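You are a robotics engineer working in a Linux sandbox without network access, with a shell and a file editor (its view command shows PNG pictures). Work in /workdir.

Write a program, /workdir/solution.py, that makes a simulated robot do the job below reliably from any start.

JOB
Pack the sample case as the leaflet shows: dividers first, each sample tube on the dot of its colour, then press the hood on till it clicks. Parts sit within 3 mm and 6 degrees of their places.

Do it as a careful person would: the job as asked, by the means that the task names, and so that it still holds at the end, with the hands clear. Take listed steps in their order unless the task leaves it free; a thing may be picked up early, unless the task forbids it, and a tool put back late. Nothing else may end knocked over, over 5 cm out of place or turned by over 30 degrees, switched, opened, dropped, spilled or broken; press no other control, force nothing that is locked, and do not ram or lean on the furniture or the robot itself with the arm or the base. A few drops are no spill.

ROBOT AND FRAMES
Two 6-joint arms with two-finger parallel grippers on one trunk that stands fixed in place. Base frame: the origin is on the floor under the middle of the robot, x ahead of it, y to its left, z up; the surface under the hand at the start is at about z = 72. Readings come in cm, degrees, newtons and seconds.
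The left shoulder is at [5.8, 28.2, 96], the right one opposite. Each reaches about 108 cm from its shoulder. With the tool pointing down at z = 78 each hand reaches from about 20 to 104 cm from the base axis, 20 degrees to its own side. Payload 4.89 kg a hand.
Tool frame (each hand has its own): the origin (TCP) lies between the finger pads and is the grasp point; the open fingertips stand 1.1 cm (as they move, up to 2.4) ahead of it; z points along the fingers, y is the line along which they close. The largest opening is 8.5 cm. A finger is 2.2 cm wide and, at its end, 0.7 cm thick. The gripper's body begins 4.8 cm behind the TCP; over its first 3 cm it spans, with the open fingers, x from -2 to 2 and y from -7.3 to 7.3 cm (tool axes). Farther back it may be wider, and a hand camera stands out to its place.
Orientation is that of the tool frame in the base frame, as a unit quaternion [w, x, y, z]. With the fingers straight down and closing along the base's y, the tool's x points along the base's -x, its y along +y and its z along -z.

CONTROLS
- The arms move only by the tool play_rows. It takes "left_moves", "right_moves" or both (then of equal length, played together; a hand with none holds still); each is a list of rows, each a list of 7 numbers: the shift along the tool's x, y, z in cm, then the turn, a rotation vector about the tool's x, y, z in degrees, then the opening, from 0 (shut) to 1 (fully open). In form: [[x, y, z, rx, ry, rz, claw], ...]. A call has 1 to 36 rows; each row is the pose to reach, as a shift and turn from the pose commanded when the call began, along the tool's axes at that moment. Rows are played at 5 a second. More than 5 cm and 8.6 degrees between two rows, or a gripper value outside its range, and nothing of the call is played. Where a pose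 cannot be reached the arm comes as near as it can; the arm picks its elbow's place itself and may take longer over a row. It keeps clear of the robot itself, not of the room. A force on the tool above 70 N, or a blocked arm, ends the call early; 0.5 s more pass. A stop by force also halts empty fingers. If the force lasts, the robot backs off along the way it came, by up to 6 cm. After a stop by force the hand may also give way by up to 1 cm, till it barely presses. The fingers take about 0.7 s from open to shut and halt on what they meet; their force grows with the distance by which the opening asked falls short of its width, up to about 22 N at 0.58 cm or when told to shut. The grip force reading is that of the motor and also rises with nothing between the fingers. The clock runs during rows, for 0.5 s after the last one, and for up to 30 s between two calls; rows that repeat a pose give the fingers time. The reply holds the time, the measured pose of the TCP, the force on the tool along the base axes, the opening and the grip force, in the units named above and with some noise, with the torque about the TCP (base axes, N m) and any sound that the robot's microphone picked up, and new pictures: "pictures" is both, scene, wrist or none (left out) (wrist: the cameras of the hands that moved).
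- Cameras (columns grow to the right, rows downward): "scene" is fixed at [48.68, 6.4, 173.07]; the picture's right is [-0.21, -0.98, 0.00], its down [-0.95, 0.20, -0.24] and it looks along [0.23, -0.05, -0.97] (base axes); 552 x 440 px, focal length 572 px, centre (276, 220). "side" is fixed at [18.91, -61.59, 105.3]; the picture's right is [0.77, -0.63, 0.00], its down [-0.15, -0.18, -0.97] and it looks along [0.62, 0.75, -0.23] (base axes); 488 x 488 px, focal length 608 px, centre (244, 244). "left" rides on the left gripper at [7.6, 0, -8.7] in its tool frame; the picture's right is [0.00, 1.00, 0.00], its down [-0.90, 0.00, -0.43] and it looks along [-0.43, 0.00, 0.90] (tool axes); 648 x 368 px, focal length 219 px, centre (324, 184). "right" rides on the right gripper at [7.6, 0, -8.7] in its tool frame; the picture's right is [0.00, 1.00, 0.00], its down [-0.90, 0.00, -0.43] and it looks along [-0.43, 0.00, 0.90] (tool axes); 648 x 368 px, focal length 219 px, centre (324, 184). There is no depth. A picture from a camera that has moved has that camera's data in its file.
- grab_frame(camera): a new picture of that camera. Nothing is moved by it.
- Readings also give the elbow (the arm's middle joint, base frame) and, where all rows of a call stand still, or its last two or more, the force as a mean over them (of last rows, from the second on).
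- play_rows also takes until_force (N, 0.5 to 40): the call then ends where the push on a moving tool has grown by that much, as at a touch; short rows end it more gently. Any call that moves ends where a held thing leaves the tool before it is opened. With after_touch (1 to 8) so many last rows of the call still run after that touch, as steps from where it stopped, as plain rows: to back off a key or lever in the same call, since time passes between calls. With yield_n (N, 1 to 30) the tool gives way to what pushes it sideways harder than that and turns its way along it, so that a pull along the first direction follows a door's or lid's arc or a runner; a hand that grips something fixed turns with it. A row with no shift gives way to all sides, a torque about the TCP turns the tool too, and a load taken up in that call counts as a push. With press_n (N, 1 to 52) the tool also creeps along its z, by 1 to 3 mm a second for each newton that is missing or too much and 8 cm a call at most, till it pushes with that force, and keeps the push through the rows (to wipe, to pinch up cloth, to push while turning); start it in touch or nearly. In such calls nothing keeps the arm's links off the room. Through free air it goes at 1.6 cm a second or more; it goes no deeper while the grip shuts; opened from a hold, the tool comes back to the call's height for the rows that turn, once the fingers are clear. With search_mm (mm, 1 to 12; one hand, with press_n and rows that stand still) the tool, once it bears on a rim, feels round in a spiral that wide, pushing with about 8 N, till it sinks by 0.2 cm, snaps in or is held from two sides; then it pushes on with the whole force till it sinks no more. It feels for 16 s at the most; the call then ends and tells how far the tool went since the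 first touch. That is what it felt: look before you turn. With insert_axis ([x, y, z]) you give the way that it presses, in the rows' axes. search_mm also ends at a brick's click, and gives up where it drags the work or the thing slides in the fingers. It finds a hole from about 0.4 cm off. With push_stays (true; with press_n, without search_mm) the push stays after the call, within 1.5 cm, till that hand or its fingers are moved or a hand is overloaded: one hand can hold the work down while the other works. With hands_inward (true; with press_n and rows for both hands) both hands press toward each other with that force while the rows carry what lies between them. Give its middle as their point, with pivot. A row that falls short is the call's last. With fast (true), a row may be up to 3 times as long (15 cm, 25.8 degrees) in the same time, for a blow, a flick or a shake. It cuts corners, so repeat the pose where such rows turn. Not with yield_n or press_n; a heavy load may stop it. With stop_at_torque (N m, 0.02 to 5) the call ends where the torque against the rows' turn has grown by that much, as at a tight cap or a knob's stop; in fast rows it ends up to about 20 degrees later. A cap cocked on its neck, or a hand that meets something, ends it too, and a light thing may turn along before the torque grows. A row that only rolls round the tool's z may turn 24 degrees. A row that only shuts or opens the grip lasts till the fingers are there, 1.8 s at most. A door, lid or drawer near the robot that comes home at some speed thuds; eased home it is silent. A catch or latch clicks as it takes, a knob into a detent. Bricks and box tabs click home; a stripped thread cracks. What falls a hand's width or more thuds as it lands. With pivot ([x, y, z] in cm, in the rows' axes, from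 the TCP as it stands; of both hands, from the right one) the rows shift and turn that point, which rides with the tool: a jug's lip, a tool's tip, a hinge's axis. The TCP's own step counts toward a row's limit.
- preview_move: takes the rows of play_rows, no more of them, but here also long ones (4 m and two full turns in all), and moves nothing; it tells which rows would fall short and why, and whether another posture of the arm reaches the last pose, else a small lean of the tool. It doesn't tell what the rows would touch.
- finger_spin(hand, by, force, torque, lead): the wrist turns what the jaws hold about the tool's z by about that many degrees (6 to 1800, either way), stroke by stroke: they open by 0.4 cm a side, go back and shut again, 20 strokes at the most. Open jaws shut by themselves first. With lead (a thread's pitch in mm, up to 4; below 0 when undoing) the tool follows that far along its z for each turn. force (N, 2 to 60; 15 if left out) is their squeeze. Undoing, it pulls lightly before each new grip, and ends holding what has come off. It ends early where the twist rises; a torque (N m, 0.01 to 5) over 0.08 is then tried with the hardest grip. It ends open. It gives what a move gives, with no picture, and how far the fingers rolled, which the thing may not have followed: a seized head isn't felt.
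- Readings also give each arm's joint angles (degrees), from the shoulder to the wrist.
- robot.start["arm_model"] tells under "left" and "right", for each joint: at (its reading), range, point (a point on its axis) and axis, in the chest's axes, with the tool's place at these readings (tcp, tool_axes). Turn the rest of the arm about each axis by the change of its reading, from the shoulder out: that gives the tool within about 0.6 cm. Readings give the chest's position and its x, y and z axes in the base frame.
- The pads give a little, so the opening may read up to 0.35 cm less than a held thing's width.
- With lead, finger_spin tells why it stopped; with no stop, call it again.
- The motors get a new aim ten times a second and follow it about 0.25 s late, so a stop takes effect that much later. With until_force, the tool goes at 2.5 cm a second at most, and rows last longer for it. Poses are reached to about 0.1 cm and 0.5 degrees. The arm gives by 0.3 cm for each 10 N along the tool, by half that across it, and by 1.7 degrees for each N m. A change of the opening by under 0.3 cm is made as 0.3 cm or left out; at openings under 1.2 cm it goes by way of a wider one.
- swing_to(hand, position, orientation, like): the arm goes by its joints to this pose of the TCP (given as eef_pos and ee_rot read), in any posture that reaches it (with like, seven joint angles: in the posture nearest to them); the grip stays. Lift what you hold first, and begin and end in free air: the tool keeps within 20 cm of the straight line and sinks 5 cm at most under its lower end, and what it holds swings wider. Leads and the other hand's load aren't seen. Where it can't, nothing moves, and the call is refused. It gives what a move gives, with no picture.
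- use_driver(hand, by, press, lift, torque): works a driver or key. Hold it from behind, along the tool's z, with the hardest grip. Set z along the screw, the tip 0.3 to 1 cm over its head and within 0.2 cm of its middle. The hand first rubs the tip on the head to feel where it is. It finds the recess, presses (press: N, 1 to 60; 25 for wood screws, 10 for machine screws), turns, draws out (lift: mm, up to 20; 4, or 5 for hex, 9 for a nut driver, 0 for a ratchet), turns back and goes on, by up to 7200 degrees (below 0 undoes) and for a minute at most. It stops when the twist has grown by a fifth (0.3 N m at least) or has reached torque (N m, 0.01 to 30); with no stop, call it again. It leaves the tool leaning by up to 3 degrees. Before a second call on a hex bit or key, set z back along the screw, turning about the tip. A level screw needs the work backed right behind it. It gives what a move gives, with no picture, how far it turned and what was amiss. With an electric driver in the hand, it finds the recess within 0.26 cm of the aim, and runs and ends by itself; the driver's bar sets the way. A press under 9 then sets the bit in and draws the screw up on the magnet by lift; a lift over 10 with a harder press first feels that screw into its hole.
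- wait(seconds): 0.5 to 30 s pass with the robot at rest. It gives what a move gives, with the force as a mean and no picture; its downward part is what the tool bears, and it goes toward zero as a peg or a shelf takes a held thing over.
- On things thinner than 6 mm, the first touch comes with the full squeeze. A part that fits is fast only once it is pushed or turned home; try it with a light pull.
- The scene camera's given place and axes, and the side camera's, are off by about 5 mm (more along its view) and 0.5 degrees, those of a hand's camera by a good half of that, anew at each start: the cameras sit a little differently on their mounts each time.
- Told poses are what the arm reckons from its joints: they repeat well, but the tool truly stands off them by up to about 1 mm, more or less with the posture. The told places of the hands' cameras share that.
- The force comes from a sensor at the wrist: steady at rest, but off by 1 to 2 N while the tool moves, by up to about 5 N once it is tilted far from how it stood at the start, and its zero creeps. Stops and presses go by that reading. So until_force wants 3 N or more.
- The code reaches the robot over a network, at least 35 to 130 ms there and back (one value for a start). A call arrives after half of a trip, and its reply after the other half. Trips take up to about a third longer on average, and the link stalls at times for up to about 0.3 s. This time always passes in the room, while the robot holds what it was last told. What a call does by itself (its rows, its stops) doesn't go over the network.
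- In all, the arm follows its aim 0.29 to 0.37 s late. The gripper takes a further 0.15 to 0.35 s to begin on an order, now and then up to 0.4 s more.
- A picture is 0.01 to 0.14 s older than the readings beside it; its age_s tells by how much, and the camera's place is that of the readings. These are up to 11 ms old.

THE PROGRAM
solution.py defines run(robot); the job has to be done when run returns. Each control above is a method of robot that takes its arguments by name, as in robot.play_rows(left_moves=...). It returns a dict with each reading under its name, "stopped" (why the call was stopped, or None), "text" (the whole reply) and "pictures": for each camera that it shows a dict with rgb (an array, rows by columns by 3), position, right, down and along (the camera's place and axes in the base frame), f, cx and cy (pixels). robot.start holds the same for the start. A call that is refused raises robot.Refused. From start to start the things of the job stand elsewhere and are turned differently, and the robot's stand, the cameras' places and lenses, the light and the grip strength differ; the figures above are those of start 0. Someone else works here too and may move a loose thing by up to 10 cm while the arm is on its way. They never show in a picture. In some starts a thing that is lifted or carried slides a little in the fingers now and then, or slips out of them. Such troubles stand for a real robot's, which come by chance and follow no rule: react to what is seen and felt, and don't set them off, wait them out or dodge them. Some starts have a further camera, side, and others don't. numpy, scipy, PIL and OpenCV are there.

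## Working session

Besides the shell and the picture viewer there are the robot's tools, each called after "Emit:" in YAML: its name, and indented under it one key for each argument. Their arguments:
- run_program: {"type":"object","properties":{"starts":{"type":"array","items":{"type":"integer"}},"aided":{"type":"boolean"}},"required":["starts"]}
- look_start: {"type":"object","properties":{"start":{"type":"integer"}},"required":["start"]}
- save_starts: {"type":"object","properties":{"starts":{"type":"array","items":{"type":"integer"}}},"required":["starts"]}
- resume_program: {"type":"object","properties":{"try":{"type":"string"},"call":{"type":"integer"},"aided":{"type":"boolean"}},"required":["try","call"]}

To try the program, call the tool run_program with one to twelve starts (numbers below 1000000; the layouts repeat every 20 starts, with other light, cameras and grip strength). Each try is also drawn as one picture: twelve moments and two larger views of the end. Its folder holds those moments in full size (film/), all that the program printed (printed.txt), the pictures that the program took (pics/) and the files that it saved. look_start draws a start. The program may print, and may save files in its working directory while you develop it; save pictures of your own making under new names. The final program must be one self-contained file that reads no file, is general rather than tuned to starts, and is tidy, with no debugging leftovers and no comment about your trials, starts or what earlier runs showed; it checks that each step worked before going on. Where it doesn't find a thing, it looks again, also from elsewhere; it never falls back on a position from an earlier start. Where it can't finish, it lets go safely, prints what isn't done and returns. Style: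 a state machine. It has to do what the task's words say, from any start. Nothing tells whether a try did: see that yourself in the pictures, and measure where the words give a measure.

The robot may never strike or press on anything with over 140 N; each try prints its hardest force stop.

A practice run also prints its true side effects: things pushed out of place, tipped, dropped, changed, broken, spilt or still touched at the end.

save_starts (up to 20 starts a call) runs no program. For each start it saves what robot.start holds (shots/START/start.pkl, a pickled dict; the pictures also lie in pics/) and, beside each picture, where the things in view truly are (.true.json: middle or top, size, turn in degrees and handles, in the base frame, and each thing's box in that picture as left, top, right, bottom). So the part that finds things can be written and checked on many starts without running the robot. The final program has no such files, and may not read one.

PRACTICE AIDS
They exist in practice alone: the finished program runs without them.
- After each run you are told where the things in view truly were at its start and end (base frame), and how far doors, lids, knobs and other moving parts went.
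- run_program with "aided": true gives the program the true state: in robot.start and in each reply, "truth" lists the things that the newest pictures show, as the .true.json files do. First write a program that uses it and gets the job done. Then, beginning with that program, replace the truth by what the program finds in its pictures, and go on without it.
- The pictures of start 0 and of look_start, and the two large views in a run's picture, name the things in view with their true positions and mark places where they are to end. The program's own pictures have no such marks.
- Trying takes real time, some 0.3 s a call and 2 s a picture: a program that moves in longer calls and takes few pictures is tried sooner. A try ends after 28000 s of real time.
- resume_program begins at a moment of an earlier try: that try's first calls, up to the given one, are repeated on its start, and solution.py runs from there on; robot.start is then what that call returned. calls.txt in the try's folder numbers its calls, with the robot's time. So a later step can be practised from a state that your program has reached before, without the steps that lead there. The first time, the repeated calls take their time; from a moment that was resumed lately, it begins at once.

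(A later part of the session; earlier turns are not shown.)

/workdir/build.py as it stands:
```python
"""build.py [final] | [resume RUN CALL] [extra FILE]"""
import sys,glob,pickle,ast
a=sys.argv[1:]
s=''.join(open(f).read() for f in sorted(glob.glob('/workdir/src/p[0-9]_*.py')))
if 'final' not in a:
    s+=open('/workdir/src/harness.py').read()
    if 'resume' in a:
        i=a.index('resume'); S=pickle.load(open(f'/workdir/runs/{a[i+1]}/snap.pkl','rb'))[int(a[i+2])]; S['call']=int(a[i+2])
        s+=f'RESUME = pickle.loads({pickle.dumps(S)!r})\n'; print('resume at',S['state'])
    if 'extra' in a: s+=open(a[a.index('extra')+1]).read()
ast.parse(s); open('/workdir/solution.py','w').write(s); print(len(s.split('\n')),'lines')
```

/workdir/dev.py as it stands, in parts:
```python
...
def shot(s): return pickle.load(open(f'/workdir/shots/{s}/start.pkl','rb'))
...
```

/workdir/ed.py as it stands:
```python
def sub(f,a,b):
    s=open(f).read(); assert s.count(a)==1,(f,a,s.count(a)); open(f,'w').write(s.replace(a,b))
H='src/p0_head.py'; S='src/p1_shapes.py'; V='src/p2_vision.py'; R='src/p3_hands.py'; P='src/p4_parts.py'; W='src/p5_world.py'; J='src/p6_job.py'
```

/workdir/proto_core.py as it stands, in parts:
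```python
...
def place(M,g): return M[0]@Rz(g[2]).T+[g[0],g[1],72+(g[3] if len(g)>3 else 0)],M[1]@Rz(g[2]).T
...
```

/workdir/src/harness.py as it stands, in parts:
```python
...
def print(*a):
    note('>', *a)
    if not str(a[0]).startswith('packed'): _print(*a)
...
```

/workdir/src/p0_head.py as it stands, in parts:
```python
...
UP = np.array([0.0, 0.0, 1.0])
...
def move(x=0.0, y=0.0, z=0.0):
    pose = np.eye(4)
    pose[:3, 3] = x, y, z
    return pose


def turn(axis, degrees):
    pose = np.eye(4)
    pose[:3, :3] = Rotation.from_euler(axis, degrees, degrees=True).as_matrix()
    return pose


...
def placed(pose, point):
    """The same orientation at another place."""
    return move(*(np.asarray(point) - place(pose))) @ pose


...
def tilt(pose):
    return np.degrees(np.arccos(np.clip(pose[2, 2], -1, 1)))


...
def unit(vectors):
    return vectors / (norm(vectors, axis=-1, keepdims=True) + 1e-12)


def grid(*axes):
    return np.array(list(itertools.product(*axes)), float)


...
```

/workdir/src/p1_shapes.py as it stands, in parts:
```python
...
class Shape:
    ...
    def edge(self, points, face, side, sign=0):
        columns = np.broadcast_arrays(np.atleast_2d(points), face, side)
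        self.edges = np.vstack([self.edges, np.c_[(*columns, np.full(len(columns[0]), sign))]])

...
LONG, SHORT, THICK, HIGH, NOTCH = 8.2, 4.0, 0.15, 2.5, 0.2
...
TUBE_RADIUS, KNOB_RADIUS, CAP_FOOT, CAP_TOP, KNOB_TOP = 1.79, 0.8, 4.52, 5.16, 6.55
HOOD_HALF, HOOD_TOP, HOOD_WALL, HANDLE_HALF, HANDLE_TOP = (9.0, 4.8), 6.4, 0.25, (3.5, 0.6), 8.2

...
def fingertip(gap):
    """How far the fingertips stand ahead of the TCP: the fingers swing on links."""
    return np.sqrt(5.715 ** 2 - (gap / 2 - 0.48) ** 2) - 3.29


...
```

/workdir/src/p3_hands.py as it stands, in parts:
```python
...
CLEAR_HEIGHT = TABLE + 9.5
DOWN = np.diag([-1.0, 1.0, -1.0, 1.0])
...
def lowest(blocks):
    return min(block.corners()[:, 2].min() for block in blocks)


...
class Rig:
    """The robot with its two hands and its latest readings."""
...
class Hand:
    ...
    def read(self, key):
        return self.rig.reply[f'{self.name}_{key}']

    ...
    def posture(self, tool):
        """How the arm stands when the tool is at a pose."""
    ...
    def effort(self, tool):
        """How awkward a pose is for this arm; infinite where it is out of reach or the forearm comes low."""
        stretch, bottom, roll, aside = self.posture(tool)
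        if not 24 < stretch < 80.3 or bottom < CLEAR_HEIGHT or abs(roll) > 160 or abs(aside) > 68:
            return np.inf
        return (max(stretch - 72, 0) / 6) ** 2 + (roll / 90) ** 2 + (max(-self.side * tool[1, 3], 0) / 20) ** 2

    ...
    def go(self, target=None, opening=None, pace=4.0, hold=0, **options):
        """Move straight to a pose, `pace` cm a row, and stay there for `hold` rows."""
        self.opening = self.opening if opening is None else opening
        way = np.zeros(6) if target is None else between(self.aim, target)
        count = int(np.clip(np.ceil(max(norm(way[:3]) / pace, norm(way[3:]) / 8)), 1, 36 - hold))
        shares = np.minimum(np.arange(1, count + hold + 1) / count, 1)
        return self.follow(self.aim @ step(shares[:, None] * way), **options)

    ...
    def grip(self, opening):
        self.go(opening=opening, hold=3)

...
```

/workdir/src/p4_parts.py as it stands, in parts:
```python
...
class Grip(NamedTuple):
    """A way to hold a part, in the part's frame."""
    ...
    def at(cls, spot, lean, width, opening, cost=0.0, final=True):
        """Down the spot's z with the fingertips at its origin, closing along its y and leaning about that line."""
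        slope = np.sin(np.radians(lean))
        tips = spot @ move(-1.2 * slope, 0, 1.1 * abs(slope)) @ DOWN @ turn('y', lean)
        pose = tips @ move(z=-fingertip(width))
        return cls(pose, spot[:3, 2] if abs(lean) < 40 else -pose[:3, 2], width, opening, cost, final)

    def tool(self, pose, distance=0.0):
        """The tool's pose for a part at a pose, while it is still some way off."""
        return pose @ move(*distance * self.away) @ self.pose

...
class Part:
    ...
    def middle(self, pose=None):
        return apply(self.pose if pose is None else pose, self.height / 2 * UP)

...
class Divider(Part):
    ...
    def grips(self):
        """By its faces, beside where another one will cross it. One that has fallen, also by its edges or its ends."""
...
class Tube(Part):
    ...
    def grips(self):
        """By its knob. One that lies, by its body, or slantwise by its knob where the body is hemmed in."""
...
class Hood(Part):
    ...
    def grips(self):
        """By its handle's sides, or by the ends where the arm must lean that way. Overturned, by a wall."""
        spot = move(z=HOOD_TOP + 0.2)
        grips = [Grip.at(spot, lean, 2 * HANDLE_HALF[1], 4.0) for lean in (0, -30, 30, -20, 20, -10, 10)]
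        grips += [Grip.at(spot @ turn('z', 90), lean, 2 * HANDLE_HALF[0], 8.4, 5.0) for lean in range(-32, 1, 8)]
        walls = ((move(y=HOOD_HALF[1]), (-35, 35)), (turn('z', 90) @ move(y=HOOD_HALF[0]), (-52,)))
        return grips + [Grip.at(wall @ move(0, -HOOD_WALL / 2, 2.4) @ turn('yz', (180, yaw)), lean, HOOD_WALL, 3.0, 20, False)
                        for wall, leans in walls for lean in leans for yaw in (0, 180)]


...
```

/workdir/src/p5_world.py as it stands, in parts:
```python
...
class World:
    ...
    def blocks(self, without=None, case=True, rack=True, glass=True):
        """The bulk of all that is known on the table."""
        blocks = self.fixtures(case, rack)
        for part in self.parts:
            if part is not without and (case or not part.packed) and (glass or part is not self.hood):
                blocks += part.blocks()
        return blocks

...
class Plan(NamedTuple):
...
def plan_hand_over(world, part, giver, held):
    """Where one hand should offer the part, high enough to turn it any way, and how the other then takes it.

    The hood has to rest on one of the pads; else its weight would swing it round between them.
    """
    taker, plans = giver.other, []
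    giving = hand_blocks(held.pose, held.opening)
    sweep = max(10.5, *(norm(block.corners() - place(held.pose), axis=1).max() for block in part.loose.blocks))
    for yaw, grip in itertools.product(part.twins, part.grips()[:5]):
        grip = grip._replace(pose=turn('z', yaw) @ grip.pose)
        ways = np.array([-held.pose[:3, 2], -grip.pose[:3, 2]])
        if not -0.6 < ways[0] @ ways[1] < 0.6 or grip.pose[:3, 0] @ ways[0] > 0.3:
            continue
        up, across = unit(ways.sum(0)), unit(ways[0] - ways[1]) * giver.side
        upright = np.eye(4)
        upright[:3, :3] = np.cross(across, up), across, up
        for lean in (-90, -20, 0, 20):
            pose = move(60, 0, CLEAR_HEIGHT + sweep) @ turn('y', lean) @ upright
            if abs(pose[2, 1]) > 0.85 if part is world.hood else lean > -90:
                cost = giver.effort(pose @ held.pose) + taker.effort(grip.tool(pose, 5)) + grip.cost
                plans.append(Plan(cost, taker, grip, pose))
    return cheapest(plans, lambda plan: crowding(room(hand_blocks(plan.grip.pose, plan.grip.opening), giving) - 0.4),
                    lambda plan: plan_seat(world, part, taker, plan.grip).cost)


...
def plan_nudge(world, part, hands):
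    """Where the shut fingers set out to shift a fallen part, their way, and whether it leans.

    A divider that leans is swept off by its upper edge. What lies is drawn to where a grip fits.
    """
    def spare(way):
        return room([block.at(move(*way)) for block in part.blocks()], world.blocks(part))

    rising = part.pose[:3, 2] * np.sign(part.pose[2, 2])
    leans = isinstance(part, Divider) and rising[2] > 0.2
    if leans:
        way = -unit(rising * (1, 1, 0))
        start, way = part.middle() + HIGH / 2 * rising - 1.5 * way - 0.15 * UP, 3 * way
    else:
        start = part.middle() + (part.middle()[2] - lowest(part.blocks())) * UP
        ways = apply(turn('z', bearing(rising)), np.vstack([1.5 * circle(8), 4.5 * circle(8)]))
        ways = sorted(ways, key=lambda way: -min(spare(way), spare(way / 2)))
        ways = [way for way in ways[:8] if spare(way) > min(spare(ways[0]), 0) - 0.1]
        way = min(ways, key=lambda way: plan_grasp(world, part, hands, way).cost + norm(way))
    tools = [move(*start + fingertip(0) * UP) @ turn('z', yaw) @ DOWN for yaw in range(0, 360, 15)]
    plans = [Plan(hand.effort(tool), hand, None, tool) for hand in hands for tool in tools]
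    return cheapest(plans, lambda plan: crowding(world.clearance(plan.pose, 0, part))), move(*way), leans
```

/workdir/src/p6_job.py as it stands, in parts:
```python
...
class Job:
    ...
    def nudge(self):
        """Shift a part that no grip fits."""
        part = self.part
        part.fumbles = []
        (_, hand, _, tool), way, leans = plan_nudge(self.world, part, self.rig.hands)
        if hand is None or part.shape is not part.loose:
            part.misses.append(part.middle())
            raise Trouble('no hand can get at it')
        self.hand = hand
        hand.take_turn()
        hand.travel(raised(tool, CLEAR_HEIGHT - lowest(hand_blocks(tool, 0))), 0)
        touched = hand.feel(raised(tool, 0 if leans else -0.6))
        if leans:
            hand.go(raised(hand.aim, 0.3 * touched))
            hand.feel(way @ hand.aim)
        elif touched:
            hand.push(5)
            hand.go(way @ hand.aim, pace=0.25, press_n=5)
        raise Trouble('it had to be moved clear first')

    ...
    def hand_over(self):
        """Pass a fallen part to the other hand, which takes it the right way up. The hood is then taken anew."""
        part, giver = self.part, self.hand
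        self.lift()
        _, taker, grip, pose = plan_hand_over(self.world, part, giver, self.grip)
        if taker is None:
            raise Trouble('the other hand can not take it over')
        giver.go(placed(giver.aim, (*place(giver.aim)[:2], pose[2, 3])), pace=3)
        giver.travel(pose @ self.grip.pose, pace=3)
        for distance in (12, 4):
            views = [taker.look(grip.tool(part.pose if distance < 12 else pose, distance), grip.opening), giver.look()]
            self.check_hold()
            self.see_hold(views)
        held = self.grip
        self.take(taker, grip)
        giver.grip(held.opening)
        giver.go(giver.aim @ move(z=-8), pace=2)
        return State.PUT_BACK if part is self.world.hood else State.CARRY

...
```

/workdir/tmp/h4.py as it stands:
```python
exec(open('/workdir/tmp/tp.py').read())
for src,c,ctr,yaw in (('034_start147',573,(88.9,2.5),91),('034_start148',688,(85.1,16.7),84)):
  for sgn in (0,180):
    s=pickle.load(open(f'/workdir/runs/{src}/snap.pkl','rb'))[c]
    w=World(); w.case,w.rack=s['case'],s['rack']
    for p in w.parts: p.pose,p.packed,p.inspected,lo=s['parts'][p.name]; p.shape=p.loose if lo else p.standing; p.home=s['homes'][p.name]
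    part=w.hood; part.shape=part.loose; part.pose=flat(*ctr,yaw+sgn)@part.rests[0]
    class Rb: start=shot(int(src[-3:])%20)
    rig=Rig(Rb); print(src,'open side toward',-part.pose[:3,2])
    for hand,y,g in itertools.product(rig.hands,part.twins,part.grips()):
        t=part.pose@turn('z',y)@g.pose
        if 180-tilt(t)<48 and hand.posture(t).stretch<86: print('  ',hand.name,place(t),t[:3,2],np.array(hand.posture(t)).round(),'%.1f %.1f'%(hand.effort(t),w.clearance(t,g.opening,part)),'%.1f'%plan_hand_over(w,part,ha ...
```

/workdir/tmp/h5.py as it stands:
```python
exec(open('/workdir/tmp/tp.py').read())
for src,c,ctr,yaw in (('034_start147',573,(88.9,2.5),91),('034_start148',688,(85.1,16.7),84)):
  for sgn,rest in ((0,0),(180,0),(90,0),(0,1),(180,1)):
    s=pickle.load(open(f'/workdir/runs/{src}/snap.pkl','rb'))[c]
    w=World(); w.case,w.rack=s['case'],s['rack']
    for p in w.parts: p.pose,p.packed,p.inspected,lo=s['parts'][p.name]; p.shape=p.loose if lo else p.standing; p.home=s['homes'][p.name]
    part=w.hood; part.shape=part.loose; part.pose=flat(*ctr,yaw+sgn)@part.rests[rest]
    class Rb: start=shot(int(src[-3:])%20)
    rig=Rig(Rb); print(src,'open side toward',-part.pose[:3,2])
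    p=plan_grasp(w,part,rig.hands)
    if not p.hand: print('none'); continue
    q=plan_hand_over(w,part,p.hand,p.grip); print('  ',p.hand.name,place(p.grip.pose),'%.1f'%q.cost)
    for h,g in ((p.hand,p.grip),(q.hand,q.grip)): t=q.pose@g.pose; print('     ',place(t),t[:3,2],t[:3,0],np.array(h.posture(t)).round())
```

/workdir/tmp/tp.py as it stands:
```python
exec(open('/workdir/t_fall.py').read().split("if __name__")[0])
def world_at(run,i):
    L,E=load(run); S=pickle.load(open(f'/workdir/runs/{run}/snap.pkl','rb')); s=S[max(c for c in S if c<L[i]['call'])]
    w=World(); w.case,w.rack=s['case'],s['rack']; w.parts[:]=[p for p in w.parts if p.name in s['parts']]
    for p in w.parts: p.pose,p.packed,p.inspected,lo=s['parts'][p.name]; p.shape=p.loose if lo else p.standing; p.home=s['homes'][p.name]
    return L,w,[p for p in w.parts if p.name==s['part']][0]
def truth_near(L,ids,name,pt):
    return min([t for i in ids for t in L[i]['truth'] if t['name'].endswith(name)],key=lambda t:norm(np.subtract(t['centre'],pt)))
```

```bash
cd /workdir && python - <<'EOF'
exec(open('ed.py').read())
sub(W,'''        if not -0.6 < ways[0] @ ways[1] < 0.6 or grip.pose[:3, 0] @ ways[0] > 0.3:''','''        facing = -ways[0] @ ways[1]
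        if not -0.6 < facing < 0.76 or grip.pose[:3, 0] @ ways[0] > 0.3:''')
sub(W,'''        for lean in (-90, -20, 0, 20):
            pose = move(60, 0, CLEAR_HEIGHT + sweep) @ turn('y', lean) @ upright
            if abs(pose[2, 1]) > 0.85 if part is world.hood else lean > -90:
                cost = giver.effort(pose @ held.pose) + taker.effort(grip.tool(pose, 5)) + grip.cost
                plans.append(Plan(cost, taker, grip, pose))
''','''        for lean in (-40, -20, 0, 20, 40):
            pose = move(60, 0, CLEAR_HEIGHT + sweep) @ turn('y', lean) @ upright
            if abs(pose[2, 0]) < 0.2 if part is world.hood else abs(lean) < 40:
                cost = giver.effort(pose @ held.pose) + taker.effort(grip.tool(pose, 5)) + 10 * (facing > 0.6)
                plans.append(Plan(cost + grip.cost, taker, grip, pose))
''')
sub(P,'''        walls = ((move(y=HOOD_HALF[1]), (-35, 35)), (turn('z', 90) @ move(y=HOOD_HALF[0]), (-52,)))
        return grips + [Grip.at(wall @ move(0, -HOOD_WALL / 2, 2.4) @ turn('yz', (180, yaw)), lean, HOOD_WALL, 3.0, 20, False)
                        for wall, leans in walls for lean in leans for yaw in (0, 180)]
''','''        wall = move(HOOD_HALF[0] - HOOD_WALL / 2, 0, 2.4) @ turn('y', 180)
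        return grips + [Grip.at(wall @ turn('z', yaw), lean, HOOD_WALL, 3.0, 20, False)
                        for yaw in (-90, 90) for lean in (-52, -32, 32, 52)]
''')
sub(P,"Overturned, by a wall.","Overturned, by an end wall.")
sub(S,"6.4, 0.25, (3.5","6.4, 0.3, (3.5")
EOF
python tmp/h5.py
```

```text
034_start147 open side toward [-0.42 -0.01  0.91]
none
034_start147 open side toward [0.42 0.01 0.91]
   right [8.85 0.96 0.05] 1.2
      [ 51.81  -2.92 103.23] [-0.31  0.88 -0.37] [0.   0.39 0.92] [ 51. 111.  62.  64.]
      [ 58.82   8.   105.83] [-0.31 -0.88 -0.37] [-0.92  0.18  0.35] [ 58. 115.  22. -61.]
034_start147 open side toward [ 0.01 -0.42  0.91]
   left [8.85 0.96 0.05] 1.0
      [ 68.64   2.09 101.83] [ 0.16 -0.89 -0.43] [-0.12  0.42 -0.9 ] [ 53. 101.  56. -61.]
      [ 61.35  -8.18 105.43] [ 0.16  0.89 -0.43] [-0.99  0.12 -0.11] [ 45. 107.  12.  63.]
034_start147 open side toward [-1.   -0.02 -0.  ]
   left [ 8.85 -0.96  0.05] 0.9
      [ 51.28  -1.32 102.53] [ 0.16 -0.89 -0.43] [-0.12  0.42 -0.9 ] [ 39. 101.  46. -57.]
      [ 61.35  -8.18 105.43] [ 0.16  0.89 -0.43] [-0.99  0.12 -0.11] [ 45. 107.  12.  63.]
034_start147 open side toward [ 1.    0.02 -0.  ]
none
034_start148 open side toward [-0.42  0.04  0.91]
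none
034_start148 open side toward [ 0.42 -0.04  0.91]
   right [8.85 0.96 0.05] 1.1
      [ 51.81  -2.92 103.23] [-0.31  0.88 -0.37] [0.   0.39 0.92] [ 51. 111.  62.  64.]
      [ 58.82   8.   105.83] [-0.31 -0.88 -0.37] [-0.92  0.18  0.35] [ 58. 115.  22. -61.]
034_start148 open side toward [-0.04 -0.42  0.91]
   left [8.85 0.96 0.05] 1.1
      [ 68.64   2.09 101.83] [ 0.16 -0.89 -0.43] [-0.12  0.42 -0.9 ] [ 53. 101.  56. -61.]
      [ 61.35  -8.18 105.43] [ 0.16  0.89 -0.43] [-0.99  0.12 -0.11] [ 45. 107.  12.  63.]
034_start148 open side toward [-0.99  0.1  -0.  ]
   left [8.85 0.96 0.05] 1.1
      [ 68.64   2.09 101.83] [ 0.16 -0.89 -0.43] [-0.12  0.42 -0.9 ] [ 53. 101.  56. -61.]
      [ 61.35  -8.18 105.43] [ 0.16  0.89 -0.43] [-0.99  0.12 -0.11] [ 45. 107.  12.  63.]
034_start148 open side toward [ 0.99 -0.1  -0.  ]
none
```

```bash
cd /workdir && python tmp/h4.py | grep -A7 "toward \[-0.42"; cat > tmp/x.py <<'EOF'
exec(open('/workdir/ldev.py').read())
class Rb: start=shot(8)
rig=Rig(Rb); part=Hood(); giver,taker=rig.hands
for held in part.grips()[-3:-1]:
  for yaw, grip in itertools.product(part.twins, part.grips()[:5]):
        grip = grip._replace(pose=turn('z', yaw) @ grip.pose)
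        ways = np.array([-held.pose[:3, 2], -grip.pose[:3, 2]]); facing=-ways[0]@ways[1]
        if facing>.76: continue
        up, across = unit(ways.sum(0)), unit(ways[0] - ways[1]) * giver.side
        upright = np.eye(4); upright[:3, :3] = np.cross(across, up), across, up
        for lean in (-40,40):
            pose = move(60, 0, 101) @ turn('y', lean) @ upright
            if abs(pose[2,0])<.3: print('%.2f %.2f'%(facing,grip.pose[:3, 0] @ ways[0]),lean,pose[2,0].round(2),np.array(giver.posture(pose@held.pose)).round(),np.array(taker.posture(grip.tool(pose,5))).round())
EOF
python tmp/x.py
```

```text
034_start147 open side toward [-0.42 -0.01  0.91]
   left [87.5  11.33 80.2 ] [-0.12 -0.   -0.99] [ 79.  99. 168.  -1.] inf 3.0 inf
   left [87.5  11.33 80.2 ] [-0.12 -0.   -0.99] [ 79.  99. -12.  -1.] 1.6 3.0 inf
   right [87.81 -6.37 80.2 ] [-0.12 -0.   -0.99] [82. 99. 13.  2.] inf 3.0 inf
   right [87.81 -6.37 80.2 ] [-0.12 -0.   -0.99] [  82.   99. -167.    2.] inf 3.0 inf
034_start147 open side toward [0.42 0.01 0.91]
   left [89.9  -6.33 80.08] [ 0.45  0.01 -0.89] [ 77.  91. -23.  11.] 1.0 3.0 2.3
   left [90.3  -6.33 80.2 ] [ 0.12  0.   -0.99] [ 84.  97. -23.   3.] inf 3.0 inf
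--
034_start148 open side toward [-0.42  0.04  0.91]
   left [85.18 25.59 80.08] [-0.45  0.05 -0.89] [  83.  100. -177.    2.] inf 3.0 2.6
   left [84.79 25.63 80.2 ] [-0.12  0.01 -0.99] [  73.   99. -176.    0.] inf 3.0 inf
   left [84.79 25.63 80.2 ] [-0.12  0.01 -0.99] [73. 99.  4.  0.] 0.0 3.0 inf
   left [85.18 25.59 80.08] [-0.45  0.05 -0.89] [ 83. 100.   3.   2.] inf 3.0 1.1
   left [82.94  8.03 80.2 ] [-0.12  0.01 -0.99] [77. 99. -8. -1.] 0.6 3.0 inf
   left [83.33  7.99 80.08] [-0.45  0.05 -0.89] [ 86. 100.  -7.  -3.] inf 3.0 1.0
   left [83.33  7.99 80.08] [-0.45  0.05 -0.89] [ 86. 100. 173.  -3.] inf 3.0 2.5
0.73 0.42 40 -0.09 [ 47. 107. -51. -71.] [ 54. 113. 129.  63.]
0.73 -0.42 -40 0.09 [  38.   95. -155.  -60.] [  43.  102. -163.   73.]
0.73 0.42 -40 0.09 [  38.   95. -155.  -60.] [ 43. 102.  17.  73.]
0.73 -0.42 40 -0.09 [ 47. 107. -51. -71.] [ 54. 113. -51.  63.]
0.73 0.42 -40 -0.09 [ 51.  94.  36. -66.] [ 43. 102.  17.  73.]
0.73 -0.42 40 0.09 [ 63. 107. 121. -72.] [ 54. 113. -51.  63.]
0.73 0.42 40 0.09 [ 63. 107. 121. -72.] [ 54. 113. 129.  63.]
0.73 -0.42 -40 -0.09 [ 51.  94.  36. -66.] [  43.  102. -163.   73.]
```

```bash
cd /workdir && python - <<'EOF'
exec(open('ed.py').read())
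sub(W,"facing < 0.76","facing < 0.7")
sub(W,"abs(pose[2, 0]) < 0.2 ","abs(pose[2, 0]) < 0.3 ")
sub(P,"(-52, -32, 32, 52)","(-52, -38, 38, 52)")
EOF
python tmp/h5.py | grep -A3 "toward \[-0.42"; python build.py resume 034_start148 688
```

```text
034_start147 open side toward [-0.42 -0.01  0.91]
none
034_start147 open side toward [0.42 0.01 0.91]
   right [8.85 0.96 0.05] 1.2
--
034_start148 open side toward [-0.42  0.04  0.91]
none
034_start148 open side toward [ 0.42 -0.04  0.91]
   right [8.85 0.96 0.05] 1.1
resume at seek
2011 lines
```

```bash
cd /workdir && sed -i 's/for lean in (-40,40):/for lean,x,y in itertools.product((-40,-20,20,40),(60,50),(0,)):/; s/move(60, 0, 101)/move(x, y, 101)/; s/,lean,pose/,lean,x,pose/; s/if facing>.76/if facing>.76 or grip.pose[:3, 0] @ ways[0]>.3/' tmp/x.py; python tmp/x.py
```

```text
0.68 -0.39 -40 60 0.01 [  37.   95. -150.  -58.] [  43.  103. -165.   71.]
0.68 -0.39 -40 50 0.01 [  29.   94. -154.  -55.] [  33.  104. -170.   71.]
0.74 0.27 20 60 -0.15 [ 42. 104. -72. -70.] [ 51. 113. 139.  65.]
0.74 0.27 20 50 -0.15 [ 33. 103. -76. -70.] [ 42. 114. 135.  64.]
0.74 0.27 40 60 0.19 [ 48. 109. -70. -71.] [ 57. 114. 144.  64.]
0.74 0.27 40 50 0.19 [ 39. 108. -73. -72.] [ 48. 114. 142.  63.]
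0.74 -0.27 -40 60 -0.19 [  37.   92. -137.  -61.] [  41.  103. -179.   73.]
0.74 -0.27 -40 50 -0.19 [  28.   92. -140.  -59.] [ 32. 105. 173.  74.]
0.74 -0.27 -20 60 0.15 [  39.   99. -141.  -64.] [  46.  107. -179.   70.]
0.74 -0.27 -20 50 0.15 [  30.   98. -146.  -62.] [ 37. 108. 176.  70.]
0.68 -0.39 40 60 -0.01 [ 48. 108. -55. -69.] [ 55. 115. -44.  62.]
0.68 -0.39 40 50 -0.01 [ 39. 108. -57. -69.] [ 47. 115. -45.  61.]
0.74 0.27 -40 60 -0.19 [  37.   92. -137.  -61.] [ 41. 103.   1.  73.]
0.74 0.27 -40 50 -0.19 [  28.   92. -140.  -59.] [ 32. 105.  -7.  74.]
0.74 0.27 -20 60 0.15 [  39.   99. -141.  -64.] [ 46. 107.   1.  70.]
0.74 0.27 -20 50 0.15 [  30.   98. -146.  -62.] [ 37. 108.  -4.  70.]
0.74 -0.27 20 60 -0.15 [ 42. 104. -72. -70.] [ 51. 113. -41.  65.]
0.74 -0.27 20 50 -0.15 [ 33. 103. -76. -70.] [ 42. 114. -45.  64.]
0.74 -0.27 40 60 0.19 [ 48. 109. -70. -71.] [ 57. 114. -36.  64.]
0.74 -0.27 40 50 0.19 [ 39. 108. -73. -72.] [ 48. 114. -38.  63.]
0.68 -0.39 40 60 0.01 [ 64. 107. 117. -70.] [ 55. 115. -44.  62.]
0.68 -0.39 40 50 0.01 [ 55. 107. 114. -71.] [ 47. 115. -45.  61.]
0.74 0.27 -40 60 0.19 [ 51.  96.  52. -66.] [ 41. 103.   1.  73.]
0.74 0.27 -40 50 0.19 [ 42.  96.  50. -66.] [ 32. 105.  -7.  74.]
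0.74 0.27 -20 60 -0.15 [ 52.  97.  50. -67.] [ 46. 107.   1.  70.]
0.74 0.27 -20 50 -0.15 [ 43.  97.  48. -67.] [ 37. 108.  -4.  70.]
0.74 -0.27 20 60 0.15 [ 60. 106. 103. -70.] [ 51. 113. -41.  65.]
0.74 -0.27 20 50 0.15 [ 50. 105. 100. -70.] [ 42. 114. -45.  64.]
0.74 -0.27 40 60 -0.19 [ 63. 105. 105. -72.] [ 57. 114. -36.  64.]
0.74 -0.27 40 50 -0.19 [ 53. 104. 103. -73.] [ 48. 114. -38.  63.]
0.68 -0.39 -40 60 -0.01 [ 51.  95.  40. -64.] [  43.  103. -165.   71.]
0.68 -0.39 -40 50 -0.01 [ 41.  95.  39. -64.] [  33.  104. -170.   71.]
0.74 0.27 20 60 0.15 [ 60. 106. 103. -70.] [ 51. 113. 139.  65.]
0.74 0.27 20 50 0.15 [ 50. 105. 100. -70.] [ 42. 114. 135.  64.]
0.74 0.27 40 60 -0.19 [ 63. 105. 105. -72.] [ 57. 114. 144.  64.]
0.74 0.27 40 50 -0.19 [ 53. 104. 103. -73.] [ 48. 114. 142.  63.]
0.74 -0.27 -40 60 0.19 [ 51.  96.  52. -66.] [  41.  103. -179.   73.]
0.74 -0.27 -40 50 0.19 [ 42.  96.  50. -66.] [ 32. 105. 173.  74.]
0.74 -0.27 -20 60 -0.15 [ 52.  97.  50. -67.] [  46.  107. -179.   70.]
0.74 -0.27 -20 50 -0.15 [ 43.  97.  48. -67.] [ 37. 108. 176.  70.]
```

```bash
cd /workdir && python - <<'EOF'
exec(open('ed.py').read())
sub(W,"""@ turn('y', lean) @ upright
""","""@ turn('y', lean) @ upright @ move(*-place(held.pose + grip.pose) / 2)
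""")
EOF
python tmp/h5.py | grep -A3 "toward \[-0.42"; python build.py resume 034_start148 688
```

```text
034_start147 open side toward [-0.42 -0.01  0.91]
none
034_start147 open side toward [0.42 0.01 0.91]
   right [8.85 0.96 0.05] 1.1
--
034_start148 open side toward [-0.42  0.04  0.91]
none
034_start148 open side toward [ 0.42 -0.04  0.91]
   right [8.85 0.96 0.05] 1.0
resume at seek
2011 lines
```

```bash
cd /workdir && sed -i 's/(-40,-20,20,40),(60,50),(0,)/(-40,40),(60,),(0,5,10,-5)/; s/,lean,x,pose/,lean,y,pose/; s/facing>.76/facing>.7/' tmp/x.py; python tmp/x.py
```

```text
0.68 -0.39 -40 0 0.01 [  37.   95. -150.  -58.] [  43.  103. -165.   71.]
0.68 -0.39 -40 5 0.01 [  34.   95. -141.  -63.] [  44.  101. -151.   68.]
0.68 -0.39 -40 10 0.01 [  31.   97. -128.  -68.] [  46.  100. -141.   64.]
0.68 -0.39 -40 -5 0.01 [  41.   94. -156.  -52.] [ 42. 106. 178.  72.]
0.68 -0.39 40 0 -0.01 [ 48. 108. -55. -69.] [ 55. 115. -44.  62.]
0.68 -0.39 40 5 -0.01 [ 48. 109. -44. -65.] [ 55. 114. -36.  65.]
0.68 -0.39 40 10 -0.01 [ 49. 110. -35. -61.] [ 55. 113. -26.  69.]
0.68 -0.39 40 -5 -0.01 [ 48. 106. -69. -71.] [ 56. 115. -50.  58.]
0.68 -0.39 40 0 0.01 [ 64. 107. 117. -70.] [ 55. 115. -44.  62.]
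0.68 -0.39 40 5 0.01 [ 64. 109. 127. -68.] [ 55. 114. -36.  65.]
0.68 -0.39 40 10 0.01 [ 64. 110. 136. -66.] [ 55. 113. -26.  69.]
0.68 -0.39 40 -5 0.01 [ 65. 105. 106. -72.] [ 56. 115. -50.  58.]
0.68 -0.39 -40 0 -0.01 [ 51.  95.  40. -64.] [  43.  103. -165.   71.]
0.68 -0.39 -40 5 -0.01 [ 48.  97.  50. -67.] [  44.  101. -151.   68.]
0.68 -0.39 -40 10 -0.01 [ 47.  98.  62. -70.] [  46.  100. -141.   64.]
0.68 -0.39 -40 -5 -0.01 [ 53.  95.  34. -60.] [ 42. 106. 178.  72.]
```

```bash
cd /workdir && python - <<'EOF'
exec(open('ed.py').read())
sub(R,"abs(aside) > 68","abs(aside) > 70")
EOF
python tmp/h5.py | grep -A3 "toward \[-0.42"; python build.py resume 034_start148 688
```

```text
034_start147 open side toward [-0.42 -0.01  0.91]
none
034_start147 open side toward [0.42 0.01 0.91]
   right [8.85 0.96 0.05] 1.1
--
034_start148 open side toward [-0.42  0.04  0.91]
   left [ 8.85  0.75 -0.18] 14.1
      [ 65.22   3.25 100.09] [-0.26 -0.92 -0.31] [ 0.09  0.29 -0.95] [ 60. 107. 127. -68.]
      [ 54.78  -3.25 102.55] [-0.26  0.92 -0.31] [-0.96 -0.21  0.16] [ 51. 109. -26.  68.]
resume at seek
2011 lines
```

Emit:
resume_program:
  try: "034_start148"
  call: 688
  aided: true

```text
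start 148: the program ran to its end; ended at 2175 s after 64 calls; force stops 0; side effects: none; picture: runs/044_start148/film.png
truly, at the start (base frame, cm): sample case middle [68.7, 11.0, 73.5], turned -91.0 degrees; long divider middle [63.0, -7.1, 73.7], turned 18.0 degrees; short divider middle [65.7, -15.6, 73.7], turned 18.0 degrees; short divider middle [64.8, -12.8, 73.7], turned 18.0 degrees; short divider middle [63.9, -9.9, 73.7], turned 18.0 degrees; sample tube middle [50.9, 25.7, 75.3], turned 149.0 degrees; sample tube middle [82.4, 25.7, 75.3], turned 77.0 degrees; sample tube middle [88.8, 37.1, 75.3], turned 159.0 degrees; sample tube middle [52.7, 18.6, 75.3], turned 143.0 degrees; sample tube middle [60.5, 30.6, 75.3], turned -144.0 degrees; sample tube middle [53.8, 7.7, 75.3], turned 59.0 degrees; sample tube middle [75.9, 27.8, 75.3], turned 2.0 degrees; sample tube middle [80.0, 17.2, 75.3], turned 101.0 degrees; case hood middle [81.9, 3.2, 76.1], turned 82.0 degrees; divider rack middle [64.3, -11.4, 72.6], turned 18.0 degrees; thumb nut middle [67.0, 40.7, 72.8], turned 0.0 degrees
truly, at the end (base frame, cm): sample case middle [68.7, 11.3, 73.5], turned -91.0 degrees; long divider middle [68.7, 11.3, 73.7], turned 89.0 degrees; short divider middle [68.8, 15.5, 73.7], turned -1.0 degrees; short divider middle [68.6, 7.1, 73.7], turned -1.0 degrees; short divider middle [68.7, 11.3, 73.7], turned -1.0 degrees; sample tube middle [70.9, 17.5, 75.8], turned -48.0 degrees; sample tube middle [70.9, 13.3, 75.8], turned 10.0 degrees; sample tube middle [70.7, 9.2, 75.8], turned -144.0 degrees; sample tube middle [70.6, 4.9, 75.8], turned 62.0 degrees; sample tube middle [66.7, 17.5, 75.8], turned 53.0 degrees; sample tube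 middle [66.6, 13.4, 75.8], turned -73.0 degrees; sample tube middle [66.5, 9.3, 75.8], turned -34.0 degrees; sample tube middle [66.6, 5.0, 75.8], turned 7.0 degrees; case hood middle [68.7, 11.3, 77.7], turned -91.0 degrees; duster middle [65.2, -55.9, 73.7], its own corners [[69.1, -46.8, 72.1], [64.3, -54.4, 72.0], [69.0, -57.9, 74.8], [68.3, -53.0, 72.2]], 29% lying open; thumb nut middle [67.0, 40.7, 72.8], turned 0.0 degrees
The case is packed and shut.
calls 752 pics 22 cpu 48 t 2175
```

```bash
cd /workdir && grep -v "tube \[\|confirm\|fallen" runs/044_start148/notes.txt | cut -c1-180 | head -50
```

```text
SEEK hood left #688 t=1999
  case [0, 1, 2] 0.11 .72+.75 err[-0.12 -0.1   0.05] tilt 0.0/0
  find hood [0, 1, 2] True .29+.05 .24+.41 .27+.28 .27+.33 .26+.26 .21+.23 .21+.27 err[-0.05 -0.15 -0.06] tilt 154.2/155 LOOSE
LOCATE hood left #691 t=2005
  plan ('left', 'cost 35.6 slant 12 width 0.3', False) cpu 0.1
  find hood [3, 4, 5] True .39+.06 .43+.35 .19+.27 .25+.25 .25+.25 .21+.22 .27+.24 err[ 0.03  0.02 -0.2 ] tilt 154.5/155 LOOSE
PICK hood left #694 t=2026
  plan ('left', 'cost 35.7 slant 12 width 0.3', False) cpu 0.1
  refine hood [6] True .65+.30 err[ 0.03  0.02 -0.2 ] tilt 154.5/155
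HAND_OVER hood left #699 t=2052
  hold [7, 8] 0.61+0.04 0.69+0.04 slid [ 0.06 -0.04 -0.12 -0.48 -0.82 -0.3 ] err[-0.18 -0.21 -0.1 ] tilt 69.2/70
  hold [9, 10] 0.65+-0.05 0.62+-0.05 slid [ 0.04 -0.01 -0.01 -0.26 -0.21 -0.1 ] err[-0.15 -0.21 -0.1 ] tilt 68.9/70
PUT_BACK hood right #712 t=2075
   #717 r [82.02  2.55 81.64] F [-1.2, 0.3, 0.3] T [-0.06, -0.13, -0.09] gap 1.19 stopped in row 36 (right hand): force was asked; the command []
INSPECT hood right #719 t=2096
  case [11, 12] 0.11 .77+.92 err[-0.01 -0.11  0.05] tilt 0.0/0
CHOOSE hood right #722 t=2104
LOCATE hood right #722 t=2104
  plan ('right', 'cost 2.3 slant 10 width 1.2', True) cpu 0.2
  find hood [13, 14, 15] True .24+-.01 .87+.56 .59+.33 .17+.41 .19+.43 .15+.40 .20+.40 err[ 0.02 -0.03 -0.02] tilt 0.2/0
PICK hood right #725 t=2111
  plan ('right', 'cost 2.3 slant 10 width 1.2', True) cpu 0.2
  refine hood [16] True .88+.45 err[-0.01  0.01 -0.02] tilt 0.1/0
CARRY hood right #730 t=2133
  case [17] 0.06 .65+.13 err[-0.01 -0.17  0.05] tilt 0.0/0
INSERT hood right #732 t=2138
  side az 148 off 31
  case [18, 19] 0.07 .69+.15 err[-0.06 -0.13  0.05] tilt 0.0/0
  hold [18, 19] 0.67+0.28 0.76+0.29 slid [-0.27 -0.    0.05 -0.4  -0.   -0.22] err[ 0.   -0.23  0.03] tilt 0.7/0
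  case [20, 21] 0.06 .55+.09 err[ 0.   -0.13  0.05] tilt 0.0/0
  hold [20, 21] 0.77+0.28 0.78+0.29 slid [ 0.06 -0.03 -0.08 -0.04 -0.2   0.26] err[ 0.   -0.19 -0.05] tilt 0.3/0
   #743 r [68.77 11.07 82.88] F [-0.2, -0.3, 1.3] T [-0.11, -0.12, 0.02] gap 1.19 stopped in row 5 (right hand): force was asked; the commande []
  height 0.07
PRESS hood right #743 t=2154
   #744 r [68.75 11.09 82.84] F [-1.6, -0.3, 6.4] T [-0.24, -0.16, 0.07] gap 1.19  []
   #745 r [68.77 11.1  82.83] F [-3.2, -1.4, 13.5] T [-0.27, -0.05, 0.09] gap 1.19  []
   #746 r [68.78 11.08 82.82] F [-1.8, -2.0, 18.6] T [-0.19, 0.05, 0.05] gap 1.19  []
   #747 r [68.72 11.09 82.7 ] F [-6.0, -3.3, 26.7] T [-0.31, 0.13, 0.06] gap 1.19  ['heard: snap']
   #748 r [68.72 11.09 82.71] F [-0.3, 0.3, 0.5] T [-0.11, -0.17, 0.06] gap 1.19  []
> packed the hood
CHOOSE hood right #750 t=2168
FINISH  right #750 t=2168
> The case is packed and shut.
```

```bash
cd /workdir && python - <<'EOF'
exec(open('ed.py').read())
sub(W,'''    """Where the shut fingers set out to shift a fallen part, their way, and whether it leans.

    A divider that leans is swept off by its upper edge. What lies is drawn to where a grip fits.
    """''','''    """Where the shut fingers set out to shift a fallen part, their way, and whether they sweep or press on it.

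    A divider that leans is swept off by its upper edge, an overturned hood is swept nearer from within.
    Anything else is drawn to where a grip fits.
    """''')
sub(W,'''    leans = isinstance(part, Divider) and rising[2] > 0.2
    if leans:
        way = -unit(rising * (1, 1, 0))
        start, way = part.middle() + HIGH / 2 * rising - 1.5 * way - 0.15 * UP, 3 * way
    else:
        start = part.middle() + (part.middle()[2] - lowest(part.blocks())) * UP
''','''    if isinstance(part, Divider) and rising[2] > 0.2:
        way = -3 * unit(rising * (1, 1, 0))
        start, sweeps = part.middle() + HIGH / 2 * rising - way / 2 - 0.15 * UP, True
    elif part is world.hood and tilt(part.pose) > 130:
        start, sweeps, way = part.middle(), True, (-7.5, 0, 0)
    else:
        start, sweeps = part.middle() + (part.middle()[2] - lowest(part.blocks())) * UP, False
''')
sub(W,"move(*way), leans","move(*way), sweeps")
sub(J,"way, leans = plan_nudge","way, sweeps = plan_nudge")
sub(J,'''0 if leans else -0.6))
        if leans:''','''0 if sweeps else -0.6))
        if sweeps:''')
EOF
python build.py resume 034_start147 573
```

```text
resume at seek
2013 lines
```

Emit:
resume_program:
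  try: "034_start147"
  call: 573
  aided: true

```text
start 147: the program ran to its end; ended at 1889 s after 77 calls; force stops 0; side effects: none; picture: runs/045_start147/film.png
truly, at the start (base frame, cm): sample case middle [72.5, 4.5, 73.5], turned -92.0 degrees; long divider middle [64.4, -11.6, 73.7], turned 25.0 degrees; short divider middle [68.2, -19.8, 73.7], turned 25.0 degrees; short divider middle [66.9, -17.1, 73.7], turned 25.0 degrees; short divider middle [65.7, -14.3, 73.7], turned 25.0 degrees; sample tube middle [51.9, 9.0, 75.3], turned 126.0 degrees; sample tube middle [88.9, 18.9, 75.3], turned 32.0 degrees; sample tube middle [79.7, 18.5, 75.3], turned 13.0 degrees; sample tube middle [62.5, 18.1, 75.3], turned -117.0 degrees; sample tube middle [81.0, 27.5, 75.3], turned -158.0 degrees; sample tube middle [72.3, 23.0, 75.3], turned -91.0 degrees; sample tube middle [92.1, 35.6, 75.3], turned -179.0 degrees; sample tube middle [63.2, 9.8, 75.3], turned -160.0 degrees; case hood middle [85.7, -5.6, 76.1], turned -94.0 degrees; divider rack middle [66.3, -15.7, 72.6], turned 25.0 degrees; thumb nut middle [72.0, 35.7, 72.8], turned 0.0 degrees
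truly, at the end (base frame, cm): sample case middle [72.7, 4.6, 73.5], turned -93.0 degrees; long divider middle [72.7, 4.5, 73.7], turned 87.0 degrees; short divider middle [72.9, 8.8, 73.7], turned -2.0 degrees; short divider middle [72.5, 0.3, 73.7], turned -3.0 degrees; short divider middle [72.7, 4.6, 73.7], turned -3.0 degrees; sample tube middle [75.1, 10.8, 75.8], turned -113.0 degrees; sample tube middle [74.9, 6.5, 75.8], turned -91.0 degrees; sample tube middle [74.6, 2.2, 75.8], turned -32.0 degrees; sample tube middle [74.5, -2.0, 75.8], turned -160.0 degrees; sample tube middle [70.9, 10.9, 75.8], turned -157.0 degrees; sample tube middle [70.6, 6.8, 75.8], turned 18.0 degrees; sample tube middle [70.4, 2.5, 75.8], turned 72.0 degrees; sample tube middle [70.3, -1.8, 75.8], turned -102.0 degrees; case hood middle [88.9, 2.5, 76.0], turned -89.0 degrees; duster middle [70.2, -60.9, 73.7], its own corners [[74.1, -51.8, 72.1], [69.3, -59.4, 72.0], [74.0, -62.9, 74.8], [73.3, -58.0, 72.2]], 29% lying open; thumb nut middle [72.0, 35.7, 72.8], turned 0.0 degrees
nudge hood: no hand can get at it
nudge hood: no hand can get at it
nudge hood: no hand can get at it
nudge hood: no hand can get at it
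nudge hood: no hand can get at it
nudge hood: no hand can get at it
nudge hood: no hand can get at it
nudge hood: no hand can get at it
nudge hood: no hand can get at it
Not done: hood
calls 650 pics 69 cpu 442 t 1888
```

```bash
cd /workdir && grep -v "tube \[\|confirm\|fallen\|^>" runs/045_start147/notes.txt | cut -c1-170 | head -44
```

```text
SEEK hood right #573 t=1338
  case [0, 1, 2] 0.04 .77+.80 err[-0.03 -0.05  0.05] tilt 0.0/0
  find hood [0, 1, 2] True .28+.04 .60+.37 .31+.27 .29+.27 .45+.30 .34+.29 .47+.29 err[ 0.14 -0.01 -0.14] tilt 154.8/155 LOOSE
LOCATE hood right #577 t=1350
  plan None cpu 0.0
  find hood [3, 4, 5] True .41+.01 .31+.30 .37+.28 .26+.27 .25+.29 .23+.24 .31+.23 err[ 0.12 -0.06 -0.2 ] tilt 155.2/155 LOOSE
PICK hood left #580 t=1374
  plan None cpu 0.0
NUDGE hood left #580 t=1374
TROUBLE no hand can get at it
RECOVER hood left #580 t=1374
SEEK hood left #580 t=1374
  case [6, 7, 8] 0.03 .87+.50 err[-0.05 -0.07  0.05] tilt 0.0/0
  find hood [6, 7, 8] True .27+-.03 .48+.36 .39+.32 .35+.33 .26+.28 .25+.28 .26+.27 err[ 0.1  -0.07 -0.13] tilt 155.4/155 LOOSE
LOCATE hood left #583 t=1396
  plan None cpu 0.0
  find hood [9, 10, 11] True .39+.02 .38+.31 .24+.28 .39+.25 .27+.26 .21+.28 .31+.22 err[ 0.12 -0.02 -0.25] tilt 155.2/155 LOOSE
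PICK hood left #586 t=1421
  plan None cpu 0.0
NUDGE hood left #586 t=1421
TROUBLE no hand can get at it
RECOVER hood left #586 t=1421
SEEK hood left #586 t=1421
  case [12, 13, 14, 15, 16, 17] 0.06 .82+.75 err[ 0.01 -0.08  0.05] tilt 0.0/0
  find hood [12, 13, 14, 15, 16, 17] True .36+-.03 .38+.26 .34+.21 .39+.21 .40+.21 .38+.19 .53+.27 err[ 0.24  0.01 -0.22] tilt 154.9/155 LOOSE
LOCATE hood left #594 t=1460
  plan None cpu 0.0
  find hood [18, 19, 20] True .44+.02 .19+.29 .37+.28 .29+.29 .27+.21 .32+.27 .27+.25 err[ 0.1  -0.04 -0.16] tilt 155.2/155 LOOSE
PICK hood left #597 t=1496
  plan None cpu 0.0
NUDGE hood left #597 t=1496
TROUBLE no hand can get at it
RECOVER hood left #597 t=1496
SEEK hood left #597 t=1496
  case [21, 22, 23] 0.06 .88+.50 err[-0.05 -0.09  0.05] tilt 0.0/0
  find hood [21, 22, 23] True .33+-.03 .47+.35 .36+.30 .26+.28 .29+.26 .21+.26 .33+.33 err[ 0.08 -0.08 -0.14] tilt 155.3/155 LOOSE
LOCATE hood left #600 t=1518
  plan None cpu 0.0
  find hood [24, 25, 26] True .38+.02 .21+.27 .30+.24 .36+.28 .25+.26 .34+.27 .28+.24 err[ 0.12 -0.01 -0.26] tilt 155.3/155 LOOSE
PICK hood left #603 t=1542
  plan None cpu 0.0
NUDGE hood left #603 t=1542
TROUBLE no hand can get at it
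RECOVER hood left #603 t=1542
```

```bash
cd /workdir && python - <<'EOF'
exec(open('ed.py').read())
sub(W,'''    tools = [move(*start + fingertip(0) * UP) @ turn('z', yaw) @ DOWN for yaw in range(0, 360, 15)]
    plans = [Plan(hand.effort(tool), hand, None, tool) for hand in hands for tool in tools]
''','''    tools = [move(*start) @ turn('zy', angles) @ DOWN @ move(z=-fingertip(0))
             for angles in grid(range(0, 360, 15), (0, -12, -24))]
    plans = [Plan(hand.effort(tool) + (180 - tilt(tool)) / 4, hand, None, tool) for hand in hands for tool in tools]
''')
EOF
python build.py resume 034_start147 573
```

```text
resume at seek
2014 lines
```

Emit:
resume_program:
  try: "034_start147"
  call: 573
  aided: true

```text
start 147: the program ran to its end; ended at 1647 s after 91 calls; force stops 0; side effects: none; picture: runs/046_start147/film.png
truly, at the start (base frame, cm): sample case middle [72.5, 4.5, 73.5], turned -92.0 degrees; long divider middle [64.4, -11.6, 73.7], turned 25.0 degrees; short divider middle [68.2, -19.8, 73.7], turned 25.0 degrees; short divider middle [66.9, -17.1, 73.7], turned 25.0 degrees; short divider middle [65.7, -14.3, 73.7], turned 25.0 degrees; sample tube middle [51.9, 9.0, 75.3], turned 126.0 degrees; sample tube middle [88.9, 18.9, 75.3], turned 32.0 degrees; sample tube middle [79.7, 18.5, 75.3], turned 13.0 degrees; sample tube middle [62.5, 18.1, 75.3], turned -117.0 degrees; sample tube middle [81.0, 27.5, 75.3], turned -158.0 degrees; sample tube middle [72.3, 23.0, 75.3], turned -91.0 degrees; sample tube middle [92.1, 35.6, 75.3], turned -179.0 degrees; sample tube middle [63.2, 9.8, 75.3], turned -160.0 degrees; case hood middle [85.7, -5.6, 76.1], turned -94.0 degrees; divider rack middle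 [66.3, -15.7, 72.6], turned 25.0 degrees; thumb nut middle [72.0, 35.7, 72.8], turned 0.0 degrees
truly, at the end (base frame, cm): sample case middle [72.6, 4.4, 73.5], turned -93.0 degrees; long divider middle [72.7, 4.4, 73.7], turned 87.0 degrees; short divider middle [72.9, 8.6, 73.7], turned -3.0 degrees; short divider middle [72.4, 0.2, 73.7], turned -3.0 degrees; short divider middle [72.6, 4.5, 73.7], turned -3.0 degrees; sample tube middle [75.2, 10.6, 75.8], turned -114.0 degrees; sample tube middle [75.0, 6.4, 75.8], turned -91.0 degrees; sample tube middle [74.7, 2.0, 75.8], turned -33.0 degrees; sample tube middle [74.5, -2.1, 75.8], turned -159.0 degrees; sample tube middle [70.8, 10.8, 75.8], turned -158.0 degrees; sample tube middle [70.6, 6.6, 75.8], turned 18.0 degrees; sample tube middle [70.3, 2.4, 75.8], turned 72.0 degrees; sample tube middle [70.2, -1.9, 75.8], turned -102.0 degrees; case hood middle [72.6, 4.4, 77.7], turned 87.0 degrees; duster middle [70.2, -60.9, 73.7], its own corners [[74.1, -51.8, 72.1], [69.3, -59.4, 72.0], [74.0, -62.9, 74.8], [73.3, -58.0, 72.2]], 29% lying open; thumb nut middle [72.0, 35.7, 72.8], turned 0.0 degrees
nudge hood: it had to be moved clear first
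nudge hood: it had to be moved clear first
The case is packed and shut.
calls 664 pics 34 cpu 113 t 1647
```

```bash
cd /workdir && grep -v "tube \[\|confirm\|fallen\|^>\|case \[" runs/046_start147/notes.txt | cut -c1-170 | sed -n '8,34p'
```

```text
NUDGE hood left #580 t=1374
TROUBLE it had to be moved clear first
RECOVER hood left #584 t=1401
SEEK hood left #585 t=1402
  find hood [6, 7, 8] True .27+-.04 .52+.31 .33+.21 .35+.22 .44+.28 .18+.23 .31+.18 err[ 0.13  0.02 -0.18] tilt 155.0/155 LOOSE
LOCATE hood left #588 t=1408
  plan None cpu 0.0
  find hood [9, 10, 11] True .28+-.04 .41+.31 .34+.22 .29+.23 .27+.23 .27+.21 .26+.22 err[ 0.13  0.07 -0.23] tilt 155.0/155 LOOSE
PICK hood left #591 t=1429
  plan None cpu 0.0
NUDGE hood left #591 t=1429
   #595 l [77.99  2.15 78.39] F [0.5, 0.7, 2.6] T [-0.08, -0.13, -0.04] gap 0.0 stopped in row 15 (left hand): force was asked; the commande []
TROUBLE it had to be moved clear first
RECOVER hood left #595 t=1454
SEEK hood left #596 t=1455
  find hood [12, 13, 14] True .27+-.09 .27+.21 .46+.22 .36+.22 .29+.22 .48+.29 .39+.19 err[ 0.03  0.   -0.11] tilt 155.3/155 LOOSE
LOCATE hood left #599 t=1461
  plan ('right', 'cost 35.3 slant 13 width 0.3', False) cpu 0.1
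  find hood [15, 16, 17] True .22+-.16 .43+.31 .34+.21 .22+.19 .24+.19 .21+.19 .23+.17 err[ 0.08  0.14 -0.11] tilt 155.5/155 LOOSE
PICK hood right #603 t=1490
  plan ('right', 'cost 35.2 slant 14 width 0.3', False) cpu 0.1
  refine hood [18] True .72+.18 err[ 0.08  0.14 -0.11] tilt 155.5/155
HAND_OVER hood right #608 t=1515
   #610 r [80.23 -6.6  98.7 ] F [0.5, 1.1, -1.4] T [-0.25, 0.11, 0.05] gap 0.28  ['right hand out of reach, approached as far as the arm can: row 4 (row 4: joint 3 at its
  hold [19, 20] 0.60+0.03 0.61+0.04 slid [-0.06  0.15  0.1   0.75 -0.59  0.02] err[-0.15  0.16  0.01] tilt 69.1/69
  hold [21, 22] 0.61+-0.01 0.67+-0.01 slid [-0.02  0.03 -0.03  0.39  0.44 -0.56] err[-0.13  0.12 -0.01] tilt 68.7/69
PUT_BACK hood left #621 t=1538
```

```bash
cd /workdir && python - <<'EOF'
exec(open('ed.py').read())
sub(J,"giver.go(placed(giver.aim, (*place(giver.aim)[:2], pose[2, 3])), pace=3)","giver.go(placed(giver.aim, (*place(giver.aim + pose)[:2] / 2, pose[2, 3])), pace=3)")
EOF
cat mkdrop.sh; ./mkdrop.sh tube 7; (PER=1 python t_fall2.py divider 023 024 025 > tmp/fall_div.txt 2>&1 &)
```

```text
#!/bin/bash
# mkdrop.sh div|tube|hood SEED [build args]
case $1 in
 div) L="['long divider','first short divider','second short divider','third short divider']";;
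 tube) L="[c+' tube' for c in 'black red yellow blue purple orange green white'.split()]+['hood']";;
esac
sed -e "s/DROPLIST/$L/" -e "s/SEED/$2/" tmp/drop.py > tmp/drop_x.py; shift; shift
python build.py extra tmp/drop_x.py "$@"
2041 lines
```

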